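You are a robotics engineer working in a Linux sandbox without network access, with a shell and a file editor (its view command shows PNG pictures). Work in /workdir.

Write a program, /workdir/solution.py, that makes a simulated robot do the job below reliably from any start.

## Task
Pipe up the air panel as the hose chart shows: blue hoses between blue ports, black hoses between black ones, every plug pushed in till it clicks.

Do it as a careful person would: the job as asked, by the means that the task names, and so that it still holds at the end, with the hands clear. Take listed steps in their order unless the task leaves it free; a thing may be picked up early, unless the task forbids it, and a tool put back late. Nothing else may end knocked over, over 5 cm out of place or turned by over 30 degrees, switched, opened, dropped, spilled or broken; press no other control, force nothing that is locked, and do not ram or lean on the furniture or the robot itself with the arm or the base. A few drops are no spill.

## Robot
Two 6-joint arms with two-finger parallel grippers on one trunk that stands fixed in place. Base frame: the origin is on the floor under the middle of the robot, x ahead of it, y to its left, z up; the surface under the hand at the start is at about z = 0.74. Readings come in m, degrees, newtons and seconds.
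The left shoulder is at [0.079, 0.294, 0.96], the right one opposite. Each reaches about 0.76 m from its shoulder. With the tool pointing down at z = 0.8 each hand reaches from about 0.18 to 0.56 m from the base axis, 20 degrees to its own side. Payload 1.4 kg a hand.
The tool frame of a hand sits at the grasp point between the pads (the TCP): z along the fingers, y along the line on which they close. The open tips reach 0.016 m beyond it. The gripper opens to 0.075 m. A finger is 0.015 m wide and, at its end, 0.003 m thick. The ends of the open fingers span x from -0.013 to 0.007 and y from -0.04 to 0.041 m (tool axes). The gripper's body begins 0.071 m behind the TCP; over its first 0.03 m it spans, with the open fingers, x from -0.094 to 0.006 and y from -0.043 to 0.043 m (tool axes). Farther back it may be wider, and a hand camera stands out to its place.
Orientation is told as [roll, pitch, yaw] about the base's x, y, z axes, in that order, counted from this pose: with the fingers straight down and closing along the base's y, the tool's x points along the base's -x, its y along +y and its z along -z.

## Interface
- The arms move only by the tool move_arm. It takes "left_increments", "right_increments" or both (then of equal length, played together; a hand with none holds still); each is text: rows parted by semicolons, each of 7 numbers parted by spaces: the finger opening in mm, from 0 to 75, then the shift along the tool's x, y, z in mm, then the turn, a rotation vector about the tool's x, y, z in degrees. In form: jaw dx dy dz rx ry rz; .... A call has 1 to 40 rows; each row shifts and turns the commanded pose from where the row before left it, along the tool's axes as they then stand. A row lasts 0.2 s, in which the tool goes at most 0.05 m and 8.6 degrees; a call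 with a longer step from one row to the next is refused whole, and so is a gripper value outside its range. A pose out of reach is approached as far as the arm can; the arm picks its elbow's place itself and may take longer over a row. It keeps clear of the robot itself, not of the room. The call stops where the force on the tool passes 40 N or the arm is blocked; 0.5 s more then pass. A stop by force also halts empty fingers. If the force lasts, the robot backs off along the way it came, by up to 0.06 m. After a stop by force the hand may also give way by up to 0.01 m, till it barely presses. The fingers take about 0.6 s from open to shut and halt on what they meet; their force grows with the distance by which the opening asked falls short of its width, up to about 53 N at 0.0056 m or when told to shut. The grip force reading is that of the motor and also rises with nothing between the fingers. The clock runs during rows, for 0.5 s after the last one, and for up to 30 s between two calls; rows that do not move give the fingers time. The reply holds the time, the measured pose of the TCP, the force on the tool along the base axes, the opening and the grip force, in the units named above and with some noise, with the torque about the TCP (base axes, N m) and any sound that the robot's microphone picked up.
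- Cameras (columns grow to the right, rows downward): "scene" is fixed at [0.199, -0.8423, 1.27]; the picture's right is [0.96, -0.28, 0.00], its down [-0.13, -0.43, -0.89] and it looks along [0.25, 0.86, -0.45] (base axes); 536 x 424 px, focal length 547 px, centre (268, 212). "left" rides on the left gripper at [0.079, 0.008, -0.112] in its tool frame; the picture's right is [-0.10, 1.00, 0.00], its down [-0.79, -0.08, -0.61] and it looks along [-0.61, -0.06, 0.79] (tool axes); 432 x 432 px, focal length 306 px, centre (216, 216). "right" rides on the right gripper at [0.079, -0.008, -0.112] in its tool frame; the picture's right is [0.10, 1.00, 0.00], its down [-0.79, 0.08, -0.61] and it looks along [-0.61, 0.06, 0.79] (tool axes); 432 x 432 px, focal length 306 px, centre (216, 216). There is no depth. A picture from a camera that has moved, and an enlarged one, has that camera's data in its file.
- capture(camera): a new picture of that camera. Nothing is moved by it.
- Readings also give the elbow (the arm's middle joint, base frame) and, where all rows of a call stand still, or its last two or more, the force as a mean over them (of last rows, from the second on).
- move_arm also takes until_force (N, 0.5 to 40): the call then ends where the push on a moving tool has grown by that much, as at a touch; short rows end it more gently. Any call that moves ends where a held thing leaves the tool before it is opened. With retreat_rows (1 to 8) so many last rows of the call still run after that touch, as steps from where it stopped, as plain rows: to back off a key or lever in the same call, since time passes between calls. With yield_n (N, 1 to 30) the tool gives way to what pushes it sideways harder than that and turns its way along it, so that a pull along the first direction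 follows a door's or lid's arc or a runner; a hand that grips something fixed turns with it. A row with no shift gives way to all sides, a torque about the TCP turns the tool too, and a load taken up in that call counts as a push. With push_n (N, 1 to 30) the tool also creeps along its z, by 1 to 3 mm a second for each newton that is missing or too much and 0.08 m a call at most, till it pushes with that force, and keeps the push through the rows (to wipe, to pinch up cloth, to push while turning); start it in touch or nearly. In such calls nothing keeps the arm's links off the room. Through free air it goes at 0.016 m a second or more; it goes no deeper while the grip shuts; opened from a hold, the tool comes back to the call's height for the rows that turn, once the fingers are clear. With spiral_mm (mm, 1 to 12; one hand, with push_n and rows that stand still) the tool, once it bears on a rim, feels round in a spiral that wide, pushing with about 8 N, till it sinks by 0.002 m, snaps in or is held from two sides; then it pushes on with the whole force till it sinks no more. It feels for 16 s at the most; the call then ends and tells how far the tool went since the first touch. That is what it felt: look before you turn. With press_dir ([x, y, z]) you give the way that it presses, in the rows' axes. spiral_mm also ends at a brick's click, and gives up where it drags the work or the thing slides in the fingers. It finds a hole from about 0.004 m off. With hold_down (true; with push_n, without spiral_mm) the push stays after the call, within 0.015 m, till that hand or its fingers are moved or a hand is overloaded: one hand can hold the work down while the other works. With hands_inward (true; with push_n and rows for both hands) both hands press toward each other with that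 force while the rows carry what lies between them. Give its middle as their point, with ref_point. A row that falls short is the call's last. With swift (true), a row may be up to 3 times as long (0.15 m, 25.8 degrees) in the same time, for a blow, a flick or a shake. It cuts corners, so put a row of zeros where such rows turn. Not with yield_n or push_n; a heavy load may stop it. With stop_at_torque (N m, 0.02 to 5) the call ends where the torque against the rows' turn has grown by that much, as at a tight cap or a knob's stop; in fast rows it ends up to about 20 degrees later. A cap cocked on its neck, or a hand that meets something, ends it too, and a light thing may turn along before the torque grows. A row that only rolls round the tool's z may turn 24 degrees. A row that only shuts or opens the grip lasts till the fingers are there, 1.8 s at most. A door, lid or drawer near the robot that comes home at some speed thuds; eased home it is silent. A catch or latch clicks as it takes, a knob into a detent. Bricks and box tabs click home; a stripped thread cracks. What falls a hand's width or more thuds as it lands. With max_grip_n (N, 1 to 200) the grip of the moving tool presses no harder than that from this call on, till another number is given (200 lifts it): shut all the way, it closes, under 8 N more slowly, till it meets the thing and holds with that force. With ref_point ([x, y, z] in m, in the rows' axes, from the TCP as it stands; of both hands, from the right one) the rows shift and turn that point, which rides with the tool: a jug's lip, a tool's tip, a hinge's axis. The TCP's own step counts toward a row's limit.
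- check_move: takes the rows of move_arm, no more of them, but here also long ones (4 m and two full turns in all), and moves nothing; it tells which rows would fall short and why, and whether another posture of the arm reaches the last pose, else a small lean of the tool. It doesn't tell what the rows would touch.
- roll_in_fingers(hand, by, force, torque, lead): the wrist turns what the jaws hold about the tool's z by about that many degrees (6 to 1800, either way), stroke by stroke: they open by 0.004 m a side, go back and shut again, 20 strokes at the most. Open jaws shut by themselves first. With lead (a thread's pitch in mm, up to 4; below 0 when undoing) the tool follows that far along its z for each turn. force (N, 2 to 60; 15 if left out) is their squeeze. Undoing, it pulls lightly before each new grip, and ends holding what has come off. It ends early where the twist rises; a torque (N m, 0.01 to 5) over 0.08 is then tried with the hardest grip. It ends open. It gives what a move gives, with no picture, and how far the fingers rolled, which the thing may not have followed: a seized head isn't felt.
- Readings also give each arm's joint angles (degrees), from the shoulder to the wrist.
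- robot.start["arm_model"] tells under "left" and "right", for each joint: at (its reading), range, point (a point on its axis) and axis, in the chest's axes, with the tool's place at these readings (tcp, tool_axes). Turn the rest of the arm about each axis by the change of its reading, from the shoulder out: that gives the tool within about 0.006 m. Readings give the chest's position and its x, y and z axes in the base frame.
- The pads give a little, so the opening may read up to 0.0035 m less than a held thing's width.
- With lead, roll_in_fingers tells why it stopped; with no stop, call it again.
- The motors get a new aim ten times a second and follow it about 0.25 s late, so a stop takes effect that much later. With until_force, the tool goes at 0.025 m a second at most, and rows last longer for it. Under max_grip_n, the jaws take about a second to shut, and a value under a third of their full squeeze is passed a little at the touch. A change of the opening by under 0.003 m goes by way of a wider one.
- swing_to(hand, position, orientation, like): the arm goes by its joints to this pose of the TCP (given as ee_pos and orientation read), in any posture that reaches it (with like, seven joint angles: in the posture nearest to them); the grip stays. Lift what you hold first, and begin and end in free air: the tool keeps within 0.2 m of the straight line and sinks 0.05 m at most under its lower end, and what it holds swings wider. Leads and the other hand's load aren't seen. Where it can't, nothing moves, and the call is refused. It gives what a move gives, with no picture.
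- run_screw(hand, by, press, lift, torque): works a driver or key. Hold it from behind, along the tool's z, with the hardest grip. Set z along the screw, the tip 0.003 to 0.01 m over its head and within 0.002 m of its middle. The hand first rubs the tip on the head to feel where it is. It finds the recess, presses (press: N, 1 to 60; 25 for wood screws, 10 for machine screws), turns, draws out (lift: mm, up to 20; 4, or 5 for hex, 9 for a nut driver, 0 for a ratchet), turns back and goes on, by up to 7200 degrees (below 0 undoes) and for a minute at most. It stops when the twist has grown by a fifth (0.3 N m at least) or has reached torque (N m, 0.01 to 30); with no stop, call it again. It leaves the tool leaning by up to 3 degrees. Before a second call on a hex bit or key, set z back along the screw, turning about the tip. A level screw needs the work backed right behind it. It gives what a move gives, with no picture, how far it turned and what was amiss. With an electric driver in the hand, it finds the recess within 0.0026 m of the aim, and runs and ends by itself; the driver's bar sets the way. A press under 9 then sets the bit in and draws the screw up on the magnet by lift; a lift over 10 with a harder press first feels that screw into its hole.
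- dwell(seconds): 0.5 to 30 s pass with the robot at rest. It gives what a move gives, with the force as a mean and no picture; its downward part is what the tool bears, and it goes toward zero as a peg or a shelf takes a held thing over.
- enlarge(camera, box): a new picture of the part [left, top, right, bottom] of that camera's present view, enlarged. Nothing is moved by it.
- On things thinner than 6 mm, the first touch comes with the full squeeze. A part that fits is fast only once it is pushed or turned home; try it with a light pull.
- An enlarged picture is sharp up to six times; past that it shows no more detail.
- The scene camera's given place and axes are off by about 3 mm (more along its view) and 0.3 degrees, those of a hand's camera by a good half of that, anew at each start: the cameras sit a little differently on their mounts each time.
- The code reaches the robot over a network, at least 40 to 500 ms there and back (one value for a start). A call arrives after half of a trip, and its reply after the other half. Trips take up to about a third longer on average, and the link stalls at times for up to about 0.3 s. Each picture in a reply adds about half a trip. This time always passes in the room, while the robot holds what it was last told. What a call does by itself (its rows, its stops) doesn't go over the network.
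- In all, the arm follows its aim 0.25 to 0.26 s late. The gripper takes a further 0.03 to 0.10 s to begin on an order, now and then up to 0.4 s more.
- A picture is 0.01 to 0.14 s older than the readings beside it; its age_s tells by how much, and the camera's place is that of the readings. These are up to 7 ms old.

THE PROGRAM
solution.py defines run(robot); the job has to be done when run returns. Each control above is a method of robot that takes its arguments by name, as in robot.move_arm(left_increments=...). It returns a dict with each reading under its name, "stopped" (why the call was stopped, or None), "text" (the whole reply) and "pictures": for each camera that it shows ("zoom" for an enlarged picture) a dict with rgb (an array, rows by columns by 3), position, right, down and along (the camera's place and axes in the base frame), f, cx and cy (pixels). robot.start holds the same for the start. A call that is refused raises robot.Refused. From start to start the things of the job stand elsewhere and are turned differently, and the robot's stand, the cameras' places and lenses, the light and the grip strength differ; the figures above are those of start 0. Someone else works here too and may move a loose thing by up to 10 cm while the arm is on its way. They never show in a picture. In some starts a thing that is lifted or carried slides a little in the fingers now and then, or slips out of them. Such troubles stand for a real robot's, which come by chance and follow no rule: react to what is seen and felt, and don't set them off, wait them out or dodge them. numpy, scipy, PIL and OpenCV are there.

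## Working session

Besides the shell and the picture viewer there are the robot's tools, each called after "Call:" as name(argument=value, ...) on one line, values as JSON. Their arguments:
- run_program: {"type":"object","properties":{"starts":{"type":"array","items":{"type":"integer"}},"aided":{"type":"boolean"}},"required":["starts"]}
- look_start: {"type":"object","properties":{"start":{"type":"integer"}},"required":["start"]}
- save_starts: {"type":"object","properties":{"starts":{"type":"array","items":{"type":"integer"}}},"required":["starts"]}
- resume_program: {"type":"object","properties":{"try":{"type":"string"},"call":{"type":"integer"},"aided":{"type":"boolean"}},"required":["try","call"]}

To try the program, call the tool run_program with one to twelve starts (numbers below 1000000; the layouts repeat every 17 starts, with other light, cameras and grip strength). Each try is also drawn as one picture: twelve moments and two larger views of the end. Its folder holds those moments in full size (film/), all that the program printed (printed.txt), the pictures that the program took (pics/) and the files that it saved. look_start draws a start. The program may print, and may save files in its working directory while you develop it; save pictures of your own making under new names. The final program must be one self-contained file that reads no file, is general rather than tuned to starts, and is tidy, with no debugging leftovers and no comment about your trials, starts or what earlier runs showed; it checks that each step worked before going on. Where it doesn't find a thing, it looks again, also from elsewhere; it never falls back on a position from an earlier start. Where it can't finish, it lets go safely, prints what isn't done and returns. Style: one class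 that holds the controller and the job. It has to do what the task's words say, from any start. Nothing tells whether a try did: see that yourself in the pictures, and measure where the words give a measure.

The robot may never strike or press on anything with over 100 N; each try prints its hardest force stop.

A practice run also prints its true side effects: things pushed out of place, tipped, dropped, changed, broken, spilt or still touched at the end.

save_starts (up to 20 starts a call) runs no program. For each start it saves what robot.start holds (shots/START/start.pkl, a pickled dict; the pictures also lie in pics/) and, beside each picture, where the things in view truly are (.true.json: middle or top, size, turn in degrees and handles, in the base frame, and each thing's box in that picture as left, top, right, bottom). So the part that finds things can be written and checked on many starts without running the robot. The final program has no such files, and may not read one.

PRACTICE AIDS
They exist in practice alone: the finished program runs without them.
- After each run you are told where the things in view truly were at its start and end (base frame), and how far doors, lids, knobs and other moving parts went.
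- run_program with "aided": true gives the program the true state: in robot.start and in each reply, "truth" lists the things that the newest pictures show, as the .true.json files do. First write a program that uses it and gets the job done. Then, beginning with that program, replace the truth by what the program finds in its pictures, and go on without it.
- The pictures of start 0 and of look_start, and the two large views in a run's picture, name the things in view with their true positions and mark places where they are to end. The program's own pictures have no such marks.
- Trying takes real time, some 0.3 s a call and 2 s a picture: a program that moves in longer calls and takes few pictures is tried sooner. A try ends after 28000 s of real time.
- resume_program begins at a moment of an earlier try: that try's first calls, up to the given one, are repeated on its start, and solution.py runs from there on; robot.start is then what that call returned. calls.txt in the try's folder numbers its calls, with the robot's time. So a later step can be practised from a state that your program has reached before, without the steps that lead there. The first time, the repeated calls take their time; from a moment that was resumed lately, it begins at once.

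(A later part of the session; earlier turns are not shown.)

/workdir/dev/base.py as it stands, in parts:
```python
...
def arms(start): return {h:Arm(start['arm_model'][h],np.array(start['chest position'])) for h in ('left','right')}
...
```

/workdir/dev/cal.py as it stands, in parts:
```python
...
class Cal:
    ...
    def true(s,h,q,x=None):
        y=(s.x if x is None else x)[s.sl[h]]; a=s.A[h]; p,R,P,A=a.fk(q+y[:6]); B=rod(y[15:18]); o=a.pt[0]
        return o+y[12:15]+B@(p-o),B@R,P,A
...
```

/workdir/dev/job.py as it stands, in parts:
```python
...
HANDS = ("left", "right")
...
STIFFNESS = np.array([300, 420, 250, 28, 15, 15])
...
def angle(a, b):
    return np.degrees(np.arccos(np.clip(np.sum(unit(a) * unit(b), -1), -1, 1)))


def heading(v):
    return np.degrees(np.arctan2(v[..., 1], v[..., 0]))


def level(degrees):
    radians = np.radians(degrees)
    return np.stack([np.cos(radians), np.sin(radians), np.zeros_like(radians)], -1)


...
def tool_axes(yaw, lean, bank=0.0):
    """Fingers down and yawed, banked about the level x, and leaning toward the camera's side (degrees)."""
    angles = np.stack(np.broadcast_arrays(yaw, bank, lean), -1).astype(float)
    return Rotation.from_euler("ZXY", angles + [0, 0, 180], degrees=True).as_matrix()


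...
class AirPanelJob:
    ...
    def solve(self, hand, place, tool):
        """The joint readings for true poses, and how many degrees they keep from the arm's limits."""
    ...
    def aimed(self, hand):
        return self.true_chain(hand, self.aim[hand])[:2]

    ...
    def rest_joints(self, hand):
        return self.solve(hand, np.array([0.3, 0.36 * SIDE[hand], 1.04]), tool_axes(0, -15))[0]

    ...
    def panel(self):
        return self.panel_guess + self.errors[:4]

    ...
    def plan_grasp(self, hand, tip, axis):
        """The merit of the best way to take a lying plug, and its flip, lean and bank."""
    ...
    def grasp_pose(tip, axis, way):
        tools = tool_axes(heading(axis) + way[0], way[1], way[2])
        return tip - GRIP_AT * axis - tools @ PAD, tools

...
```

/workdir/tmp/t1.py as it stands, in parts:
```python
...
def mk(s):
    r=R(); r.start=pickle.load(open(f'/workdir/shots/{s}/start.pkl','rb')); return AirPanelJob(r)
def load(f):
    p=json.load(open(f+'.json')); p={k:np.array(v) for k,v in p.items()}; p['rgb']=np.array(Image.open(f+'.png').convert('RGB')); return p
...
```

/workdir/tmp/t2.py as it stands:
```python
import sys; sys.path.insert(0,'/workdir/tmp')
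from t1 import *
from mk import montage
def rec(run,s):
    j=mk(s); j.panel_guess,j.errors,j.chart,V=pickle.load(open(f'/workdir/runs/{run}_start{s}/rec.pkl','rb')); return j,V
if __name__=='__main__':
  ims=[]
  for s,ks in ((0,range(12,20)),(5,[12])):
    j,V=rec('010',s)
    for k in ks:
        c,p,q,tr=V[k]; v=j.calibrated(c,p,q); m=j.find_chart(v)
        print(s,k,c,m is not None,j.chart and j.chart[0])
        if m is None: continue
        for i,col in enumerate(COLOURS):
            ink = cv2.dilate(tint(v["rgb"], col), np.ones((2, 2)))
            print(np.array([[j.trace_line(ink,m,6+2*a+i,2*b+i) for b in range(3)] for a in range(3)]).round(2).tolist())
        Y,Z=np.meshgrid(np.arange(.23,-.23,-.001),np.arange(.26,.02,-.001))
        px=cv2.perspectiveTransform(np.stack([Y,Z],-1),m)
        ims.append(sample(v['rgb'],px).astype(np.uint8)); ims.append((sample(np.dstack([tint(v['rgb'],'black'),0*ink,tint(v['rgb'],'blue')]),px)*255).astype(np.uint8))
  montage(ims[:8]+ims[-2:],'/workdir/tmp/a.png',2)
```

View /workdir/runs/017_start0/film.png

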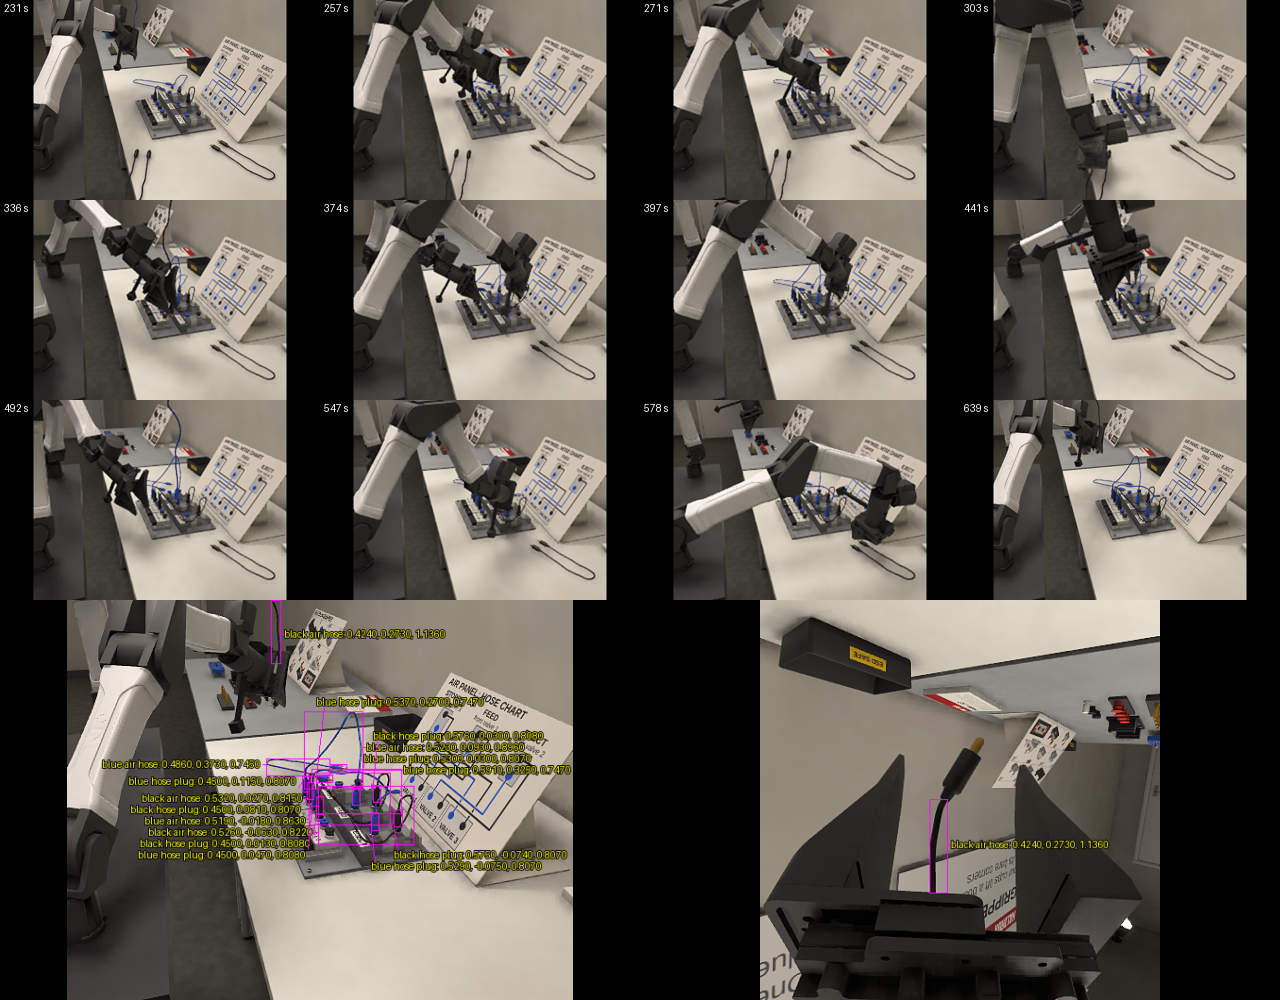

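```bash
cd /workdir && ls shots shots/0 shots/0/pics; python3 - <<'EOF'
import json,glob
print(open(sorted(glob.glob('/workdir/shots/3/pics/*scene.true.json'))[0]).read()[:1500])
EOF
cat tmp/t6.py | head -40; cat tmp/pan.py | head -20
```

```text
shots:
0
1
10
11
12
13
14
15
16
2
3
4
5
6
7
8
9

shots/0:
pics
start.pkl

shots/0/pics:
000_left.json
000_left.png
000_left.true.json
000_right.json
000_right.png
000_right.true.json
000_scene.json
000_scene.png
000_scene.true.json
{"time_s": 0.0, "things": [{"name": "blue air hose", "centre": [0.455, 0.21, 0.743], "corners": [[0.372, 0.17, 0.746], [0.424, 0.116, 0.746], [0.519, 0.254, 0.742], [0.494, 0.273, 0.742]], "top_z": 0.747, "box": [209, 208, 242, 218]}, {"name": "blue hose plug", "centre": [0.357, 0.156, 0.746], "size": [0.013, 0.013, 0.044], "yaw": 131.0, "tilt": 90, "foot_top_z": [0.74, 0.753]}, {"name": "black air hose", "centre": [0.395, -0.479, 0.743], "corners": [[0.373, -0.552, 0.742], [0.405, -0.556, 0.742], [0.425, -0.393, 0.746], [0.386, -0.388, 0.746]], "top_z": 0.747, "box": [286, 262, 330, 289]}, {"name": "black hose plug", "centre": [0.388, -0.369, 0.746], "size": [0.013, 0.013, 0.044], "yaw": -5.0, "tilt": 90, "foot_top_z": [0.74, 0.753], "box": [280, 257, 288, 265]}, {"name": "black hose plug", "centre": [0.428, -0.373, 0.746], "size": [0.013, 0.013, 0.044], "yaw": -3.0, "tilt": 90, "foot_top_z": [0.74, 0.753], "box": [295, 256, 304, 264]}, {"name": "blue air hose", "centre": [0.507, 0.231, 0.746], "corners": [[0.49, 0.143, 0.746], [0.509, 0.146, 0.746], [0.527, 0.306, 0.742], [0.5, 0.308, 0.745]], "top_z": 0.75, "box": [229, 205, 249, 214]}, {"name": "blue hose plug", "centre": [0.486, 0.123, 0.746], "size": [0.013, 0.013, 0.044], "yaw": 167.0, "tilt": 90, "foot_top_z": [0.739, 0.754]}, {"name": "blue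 hose plug", "centre": [0.511, 0.127, 0.747], "size": [0.013, 0.013, 0.044], "yaw": -154.0, "tilt": 94, "foot_top_z": [0.738, 0.756]}, {"name": "black air hose", "centre": [0.477, 
from t2 import *
j,V=rec('010',0); j.held={'left':None,'right':None}
for h in HANDS: j.aim[h]=j.rest_joints(h)
for s in (0,5):
  j,V=rec('010',s)
  for h in HANDS: j.aim[h]=j.rest_joints(h)
  for (c,p,q,tr),col in zip(V[-12:-8],['blue','blue','black','black']):
    v=j.calibrated(c,p,q); t=time.time(); P=j.lying_plugs(v,col); T=np.array([t['centre'] for t in tr if t['name']==col+' hose plug'])
    print(s,col,len(T),len(P),round(time.time()-t,2))
    for tip,ax in P:
        cc=tip-0.022*ax; e=cc-T[np.argmin(np.linalg.norm(T-cc,axis=1))]; m,w=j.plan_grasp(c,tip,ax); print('   ',cc.round(3),(e*1000).round(),round(heading(ax)),round(m,2),w,round(j.crowding(v,tip,ax),2))
  for h in HANDS:
    j.held[h]=(PAD+GRIP_AT*PLUG_AXIS,PLUG_AXIS)
  for h in HANDS:
    t=time.time(); q,p=j.plan_meeting(h); print(h,np.degrees(q).round(),p,j.true_chain(h,q)[0],time.time()-t, j.taking_joints(OTHER[h],p,0.08,q))
  print(j.plan_seating('left',1)[2].round(1),j.plan_seating('right',9)[2].round(1))
import sys; sys.path.insert(0,'dev')
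from base import *
import json
from scipy.ndimage import map_coordinates, gaussian_filter
M=np.array([[0,85],[0,51],[0,17],[0,-17],[0,-51],[0,-85],[80,105],[124,105],[80,0],[124,0],[80,-105],[124,-105]])/1000
out={}
for s in range(17):
    d=pickle.load(open(f'shots/{s}/start.pkl','rb')); p=d['pictures']['scene']
    im=p['rgb'].astype(float); b=np.clip((im[...,2]-im[...,0]*.5-im[...,1]*.5)/(im.sum(2)/3+30),0,0.6); b=gaussian_filter(b,1.2)
    X,Y,T=np.meshgrid(np.arange(.25,.6,.003),np.arange(-.25,.2,.003),np.radians(np.arange(-25,25,1.)),indexing='ij')
    sc=0
    for i,m in enumerate(M):
        P=np.stack([X+np.cos(T)*m[0]-np.sin(T)*m[1],Y+np.sin(T)*m[0]+np.cos(T)*m[1],0*X+0.795],-1); u=proj(p,P)
        v=map_coordinates(b,[u[...,1]-.5,u[...,0]-.5],order=1); sc=sc+(np.sqrt(v) if i%2==0 else -0.3*v)
    k=np.unravel_index(sc.argmax(),sc.shape); out[s]=(X[k],Y[k],T[k]); print(s,round(X[k],3),round(Y[k],3),round(np.degrees(T[k])),sc.max().round(2), np.round(d['arm_model']['left']['point'][0],3))
pickle.dump(out,open('tmp/panels.pkl','wb'))
```

View /workdir/tmp/m0.png

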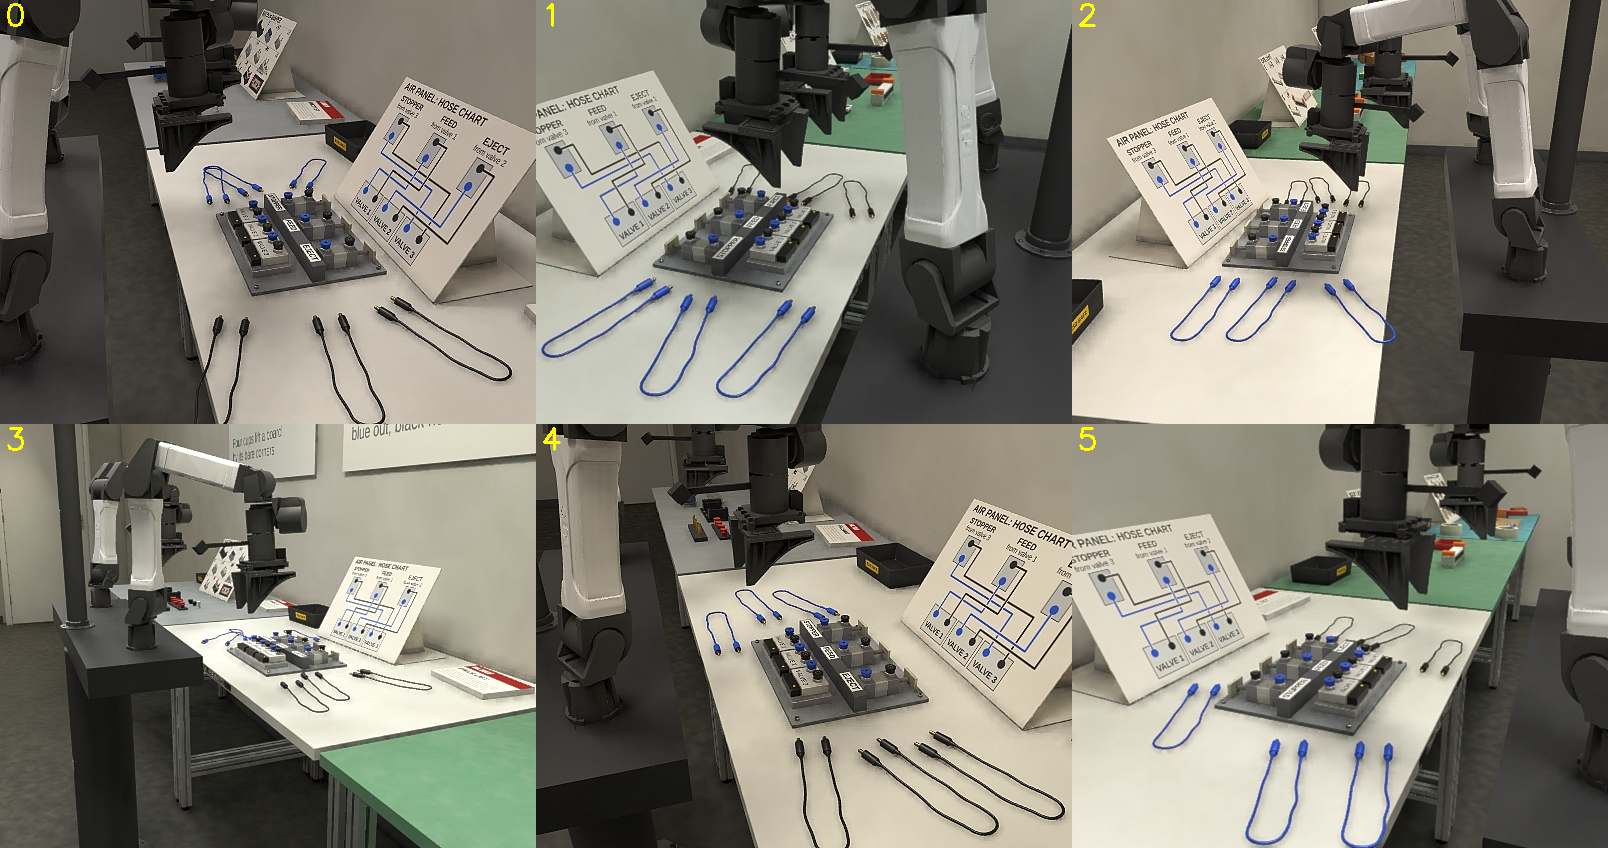

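```bash
cd /workdir
cat > tmp/t10.py <<'EOF'
from t1 import *
import glob
PAN=pickle.load(open('/workdir/tmp/panels.pkl','rb'))
def plugs(s):
    T={}
    for f in glob.glob(f'/workdir/shots/{s}/pics/*.true.json'):
        for t in json.load(open(f))['things']:
            if 'plug' in t['name']: T[tuple(t['centre'])]=t
    return sorted(T.values(),key=lambda t:(t['name'],t['centre'][0]))
if __name__=='__main__':
  for s in range(17):
    j=mk(s); j.panel_guess=np.array([PAN[s][0],PAN[s][1],.7955,0])
    for h in HANDS: j.aim[h]=j.rest_joints(h); j.jaws[h]=28
    out=[]
    for t in plugs(s):
        c=np.array(t['centre']); ax=level(t['yaw']+90.); side=1 if 'blue' in t['name'] else -1
        if ax[1]*side>0: ax=-ax
        m,w=j.plan_grasp(HANDS[side<0],c+.022*ax,ax)
        out.append('%s%d,%d:%s'%('b' if side>0 else 'k',(c[0]-j.panel[0])*100,abs(c[1]-j.panel[1])*100,'ok' if m>2.3 else '%.1f/%d/%d'%(m,w[1],w[2])+('F' if w[0]==0 else '')))
    print(s,j.panel[:2].round(2),' '.join(out))
EOF
cd tmp && python3 t10.py
```

```text
0 [0.45 0.03] k-12,21:ok k-9,22:ok k1,25:ok k5,25:ok b-6,22:ok b-2,22:ok b2,24:ok b5,25:ok b14,25:1.6/-10/-6 b17,23:1.4/-10/-18
1 [ 0.4  -0.06] k-14,19:ok k-10,17:ok k0,20:ok k4,21:ok b-12,18:ok b-9,18:ok b2,21:ok b5,22:ok b11,21:ok b15,19:ok
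2 [ 0.45 -0.02] k-7,22:ok k-3,22:ok k0,24:ok k4,23:ok b-9,20:1.7/10/0F b-6,22:1.7/10/0F b1,22:ok b5,21:ok b12,22:ok b16,22:1.6/10/-12
3 [ 0.46 -0.09] k-6,28:ok k-2,28:ok k1,23:ok k5,23:ok k14,27:1.5/-10/12 k17,25:1.4/-10/18 b-10,24:ok b2,21:ok b5,21:1.6/0/0F
4 [ 0.4  -0.12] k-7,20:ok k-3,21:ok k2,25:ok k5,24:2.2/38/18 b-13,13:1.7/20/0F b-9,13:1.7/20/0F b-1,24:ok b2,25:ok b11,22:1.6/0/6F b14,23:1.6/-10/0F
5 [ 0.45 -0.02] k-13,14:ok k-9,14:ok k2,21:ok k6,22:ok b-12,17:ok b-8,18:ok b-1,21:ok b2,22:ok b21,9:0.0/38/-30 b25,10:0.0/38/-30
6 [ 0.34 -0.03] k-11,26:ok k-4,23:ok k0,19:ok k4,20:ok b-5,25:ok b-2,23:ok b4,22:2.3/38/0 b7,23:ok b13,21:ok b17,20:ok
7 [ 0.39 -0.08] k-11,15:ok k-8,13:ok k2,18:ok k6,18:ok b-6,27:1.7/20/0F b-3,29:1.8/30/0F b-1,22:1.7/10/0F b2,24:1.7/10/0F b10,24:ok b14,24:ok
8 [ 0.45 -0.07] k-12,21:ok k-8,22:ok k-2,21:ok k1,22:ok b-10,24:1.7/20/0F b-6,26:2.0/38/18 b-2,24:ok b1,24:ok b10,21:1.6/-10/0F b13,23:1.4/-10/12F
9 [ 0.45 -0.12] k-7,21:ok k-3,21:ok k3,24:ok k7,24:ok b-14,15:ok b-10,14:ok b-2,20:ok b1,20:ok b8,23:1.6/0/6F b11,25:1.5/-10/6F
10 [0.41 0.04] k-12,22:ok k-8,21:ok k0,25:ok k4,26:ok b-14,20:ok b-10,21:ok b-2,21:ok b1,20:ok b20,17:1.5/-10/-12 b24,15:0.7/10/24F
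11 [ 0.39 -0.03] k-13,12:ok k-9,12:ok k2,23:ok k6,23:ok b-6,22:ok b-3,21:ok b1,24:ok b5,22:ok b12,22:1.8/20/-6 b15,20:1.7/10/-6
12 [ 0.45 -0.06] k-13,13:ok k-9,12:ok k-8,20:ok k-4,19:ok b-7,24:ok b-4,22:ok b0,27:ok b5,24:1.9/38/-24 b10,22:1.6/-10/0F b14,23:ok
13 [ 0.4  -0.16] k-8,19:ok k-4,20:ok k0,21:ok k4,22:ok b-11,24:ok b-7,23:ok b0,22:ok b3,22:ok b9,23:ok b13,23:ok
14 [ 0.41 -0.13] k-14,21:ok k-10,20:ok k0,21:ok k4,20:ok b-9,27:ok b-5,25:ok b2,24:ok b6,24:ok b9,21:ok b13,21:ok
15 [0.44 0.04] k-9,21:ok k-6,22:ok k2,26:ok k6,25:ok b-10,21:ok b-7,19:ok b0,24:1.7/10/0F b3,25:ok b12,21:1.7/10/-6 b16,20:1.6/-10/-6
16 [ 0.35 -0.07] k-7,23:ok k-3,23:ok k0,23:ok k3,23:ok b-9,23:ok b-6,25:ok b1,23:ok b5,24:ok b13,21:ok b17,22:ok
```

```bash
cd /workdir && cat > tmp/t11.py <<'EOF'
from t10 import *
rec=pickle.load(open('/workdir/runs/017_start0/rec.pkl','rb'))
r=R(); r.start=rec['start']; j=AirPanelJob(r)
for n,sn in rec['snaps'].items():
    j.__dict__.update(sn)
    for h in HANDS:
        if j.held[h]:
            p,Rm=j.aimed(h); tip,ax=j.held[h]
            print(n,h,p.round(3),'held ang',round(angle(ax,UP)),'exit from down',round(angle(-Rm@ax,-UP)),'exit',(-Rm@ax).round(2),'z',Rm[:,2].round(2),np.degrees(j.aim[h]).round())
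print(np.degrees(j.arms['left']['range']).round(),np.degrees(j.arms['right']['range']).round())
for s in range(17):
    j=mk(s); j.panel_guess=np.array([PAN[s][0],PAN[s][1],.7955,0])
    for h in HANDS: j.aim[h]=j.rest_joints(h); j.jaws[h]=28
    out=[]
    for t in plugs(s):
        c=np.array(t['centre']); ax=level(t['yaw']+90.); side=1 if 'blue' in t['name'] else -1
        if ax[1]*side>0: ax=-ax
        m,w=j.plan_grasp(HANDS[side<0],c+.022*ax,ax)
        if m<2.2:
            j.aim[HANDS[side<0]]=j.solve(HANDS[side<0],np.array([.2,.55*side,1.1]),tool_axes(40*side,-15))[0]
            m2,w2=j.plan_grasp(HANDS[side>0],c+.022*ax,ax); j.aim[HANDS[side<0]]=j.rest_joints(HANDS[side<0])
            q,mg=j.solve(HANDS[side<0],*j.grasp_pose(c+.022*ax,ax,[180,38,0]))
            print(s,c[:2],round(heading(ax)),round(m,1),w,'other',round(m2,1),w2,np.degrees(q).round(),mg.round())
EOF
cd tmp && python3 t11.py
```

```text
151 left [0.404 0.211 1.269] held ang 52 exit from down 116 exit [-0.23  0.87  0.45] z [ 0.79 -0.21 -0.57] [ 2. -4. 58. 69. 78. 71.]
151 right [0.399 0.266 0.933] held ang 60 exit from down 179 exit [0.   0.01 1.  ] z [ 0.55  0.66 -0.51] [60. 53. 56. 12. 97.  4.]
213 right [ 0.307 -0.199  0.797] held ang 52 exit from down 90 exit [-0.36 -0.93 -0.  ] z [ 0.22  0.57 -0.79] [ -8.  18. 155.  -4.  51. 107.]
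232 left [ 0.408 -0.218  0.925] held ang 61 exit from down 179 exit [ 0.01 -0.01  1.  ] z [ 0.56 -0.66 -0.51] [58. 42. 78. -1. 95.  3.]
232 right [ 0.412 -0.156  1.276] held ang 52 exit from down 104 exit [-0.36 -0.9   0.24] z [ 0.79  0.21 -0.57] [15. -2. 59. 68. 88. 99.]
316 left [0.589 0.29  0.801] held ang 98 exit from down 92 exit [0.49 0.87 0.04] z [ 0.18  0.11 -0.98] [-1. 63. 48. 56. 94. 57.]
328 left [0.372 0.23  1.288] held ang 98 exit from down 77 exit [ 0.53  0.82 -0.23] z [ 0.78 -0.45 -0.42] [-14. -13.  73.  61.  50.  77.]
328 right [0.415 0.266 0.925] held ang 61 exit from down 178 exit [0.   0.03 1.  ] z [ 0.55  0.66 -0.51] [58. 56. 53. 12. 96.  3.]
332 right [ 0.389 -0.158  1.268] held ang 61 exit from down 115 exit [ 0.17 -0.89  0.41] z [ 0.71  0.41 -0.57] [ 8.  0. 54. 72. 71. 66.]
343 left [ 0.427 -0.21   0.98 ] held ang 62 exit from down 177 exit [ 0.05 -0.02  1.  ] z [ 0.55 -0.66 -0.51] [55. 40. 67. 11. 93.  1.]
343 right [ 0.389 -0.158  1.268] held ang 61 exit from down 115 exit [ 0.17 -0.89  0.41] z [ 0.71  0.41 -0.57] [ 8.  0. 54. 72. 71. 66.]
406 right [ 0.573 -0.236  0.797] held ang 77 exit from down 92 exit [ 0.39 -0.92  0.04] z [ 0.02  0.21 -0.98] [-2. 77. 26. 77. 75. 64.]
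418 left [ 0.413 -0.208  0.936] held ang 59 exit from down 179 exit [-0.01 -0.01  1.  ] z [ 0.55 -0.66 -0.51] [56. 40. 78.  1. 94.  1.]
418 right [ 0.386 -0.156  1.274] held ang 77 exit from down 106 exit [ 0.16 -0.95  0.27] z [ 0.79  0.21 -0.57] [17. -3. 56. 72. 90. 80.]
422 left [0.404 0.214 1.266] held ang 59 exit from down 115 exit [-0.1   0.9   0.42] z [ 0.79 -0.21 -0.57] [ 1. -5. 60. 69. 78. 71.]
[[-148.  173.]
 [ -88.  118.]
 [   2.  175.]
 [ -88.   88.]
 [   2.  178.]
 [-118.  118.]] [[-148.  173.]
 [ -88.  118.]
 [   2.  175.]
 [ -88.   88.]
 [   2.  178.]
 [-118.  118.]]
0 [0.592 0.285] -128 1.6 [180 -10  -6] other -0.0 [180  38 -30] [ -9.  93.  14. 103.  65.  36.] -90.0
0 [0.625 0.263] -126 1.4 [180 -10 -18] other -0.0 [180  38 -30] [ -7.  93.  14. 101.  63.  40.] -90.0
2 [0.358 0.18 ] -56 1.6 [ 0 10  0] other 1.5 [180 -10 -12] [ -1.  34. 156. -33.  59. 130.] -12.0
2 [0.392 0.202] -57 1.6 [ 0 10  0] other 1.3 [ 0 10 12] [ -6.  35. 146. -21.  57. 123.] -5.0
2 [0.618 0.203] -97 1.6 [180  10 -12] other -0.0 [180  38 -30] [-5. 93. 14. 83. 53. 75.] -90.0
3 [ 0.6   -0.366] 119 1.5 [180 -10  12] other -0.0 [180  38 -30] [-18.  93.  14. 103.  65.  37.] -90.0
3 [ 0.636 -0.347] 121 1.4 [180 -10  18] other -0.0 [180  38 -30] [-15.  93.  14. 103.  65.  37.] -90.0
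3 [0.511 0.127] -64 1.6 [0 0 0] other 1.1 [180 -10 -24] [  6.  48. 111.  -2.  58. 128.] -10.0
4 [ 0.458 -0.361] 116 2.2 [180  38  18] other -0.0 [180  38 -30] [-23.  94.  14. 103.  66.  35.] -90.0
4 [0.263 0.016] -96 1.7 [ 0 20  0] other 1.8 [180  10   0] [ 32.  36. 144. -19.  56. 122.] -4.0
4 [0.303 0.015] -94 1.7 [ 0 20  0] other 1.8 [180  10   0] [ 28.  38. 137. -13.  56. 120.] -2.0
4 [0.511 0.1  ] -72 1.6 [0 0 6] other 1.2 [ 0 10 12] [  8.  51. 103.   6.  56. 122.] -4.0
4 [0.548 0.116] -69 1.6 [  0 -10   0] other 0.9 [180 -10 -30] [  6.  55.  94.  11.  57. 123.] -5.0
5 [0.662 0.078] -76 0.0 [180  38 -30] other -0.0 [180  38 -30] [  8.  93.  14.  57.  55. 117.] -90.0
5 [0.7   0.091] -74 0.0 [180  38 -30] other -0.0 [180  38 -30] [  6.  93.  14.  57.  55. 118.] -90.0
7 [0.33  0.186] -57 1.7 [ 0 20  0] other 1.5 [180 -10 -12] [ -3.  33. 161. -36.  58. 126.] -8.0
7 [0.363 0.207] -57 1.8 [ 0 30  0] other 1.6 [ 0 38  6] [ -8.  34. 152. -24.  56. 121.] -3.0
7 [0.384 0.138] -62 1.6 [ 0 10  0] other 1.5 [180 -10 -12] [  7.  36. 146. -26.  60. 132.] -14.0
7 [0.417 0.16 ] -60 1.6 [ 0 10  0] other 1.5 [ 0 20  6] [  2.  38. 139. -20.  59. 129.] -11.0
8 [0.351 0.172] -62 1.7 [ 0 20  0] other 1.5 [180 -10 -12] [ -1.  34. 153. -27.  57. 123.] -5.0
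8 [0.386 0.191] -63 2.0 [180  38  18] other 1.2 [ 0 20  6] [ -5.  36. 143. -15.  55. 117.] 1.0
8 [0.557 0.144] -59 1.6 [  0 -10   0] other -0.0 [180  38 -30] [  4.  53. 101.   2.  60. 132.] -14.0
8 [0.591 0.166] -58 1.4 [  0 -10  12] other -0.0 [180  38 -30] [  1.  57.  90.   9.  59. 130.] -12.0
9 [0.531 0.112] -70 1.6 [0 0 6] other 1.0 [ 0 10 24] [  7.  53.  99.   8.  57. 122.] -4.0
9 [0.568 0.129] -67 1.5 [  0 -10   6] other 0.5 [ 0 10 30] [  4.  58.  90.  13.  57. 123.] -5.0
10 [0.609 0.213] -109 1.5 [180 -10 -12] other -0.0 [180  38 -30] [-5. 93. 14. 91. 56. 60.] -90.0
10 [0.647 0.2  ] -109 0.7 [ 0 10 24] other -0.0 [180  38 -30] [-4. 93. 14. 90. 55. 62.] -90.0
11 [0.516 0.197] -125 1.8 [180  20  -6] other -0.0 [180  38 -30] [-2. 93. 14. 98. 61. 46.] -90.0
11 [0.55  0.176] -123 1.7 [180  10  -6] other -0.0 [180  38 -30] [-0. 93. 14. 96. 59. 50.] -90.0
12 [0.499 0.181] -131 1.9 [180  38 -24] other -0.0 [180  38 -30] [  1.  93.  14. 100.  62.  43.] -90.0
12 [0.551 0.157] -64 1.6 [  0 -10   0] other -0.0 [180  38 -30] [  1.  54.  98.   8.  57. 123.] -5.0
15 [0.446 0.277] -29 1.6 [ 0 10  0] other -0.0 [180  38 -30] [-11.  36. 147. -34.  67. 147.] -29.0
15 [0.563 0.253] -115 1.7 [180  10  -6] other -0.0 [180  38 -30] [-9. 93. 14. 97. 59. 50.] -90.0
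15 [0.601 0.239] -113 1.6 [180 -10  -6] other -0.0 [180  38 -30] [-7. 93. 14. 95. 58. 54.] -90.0
```

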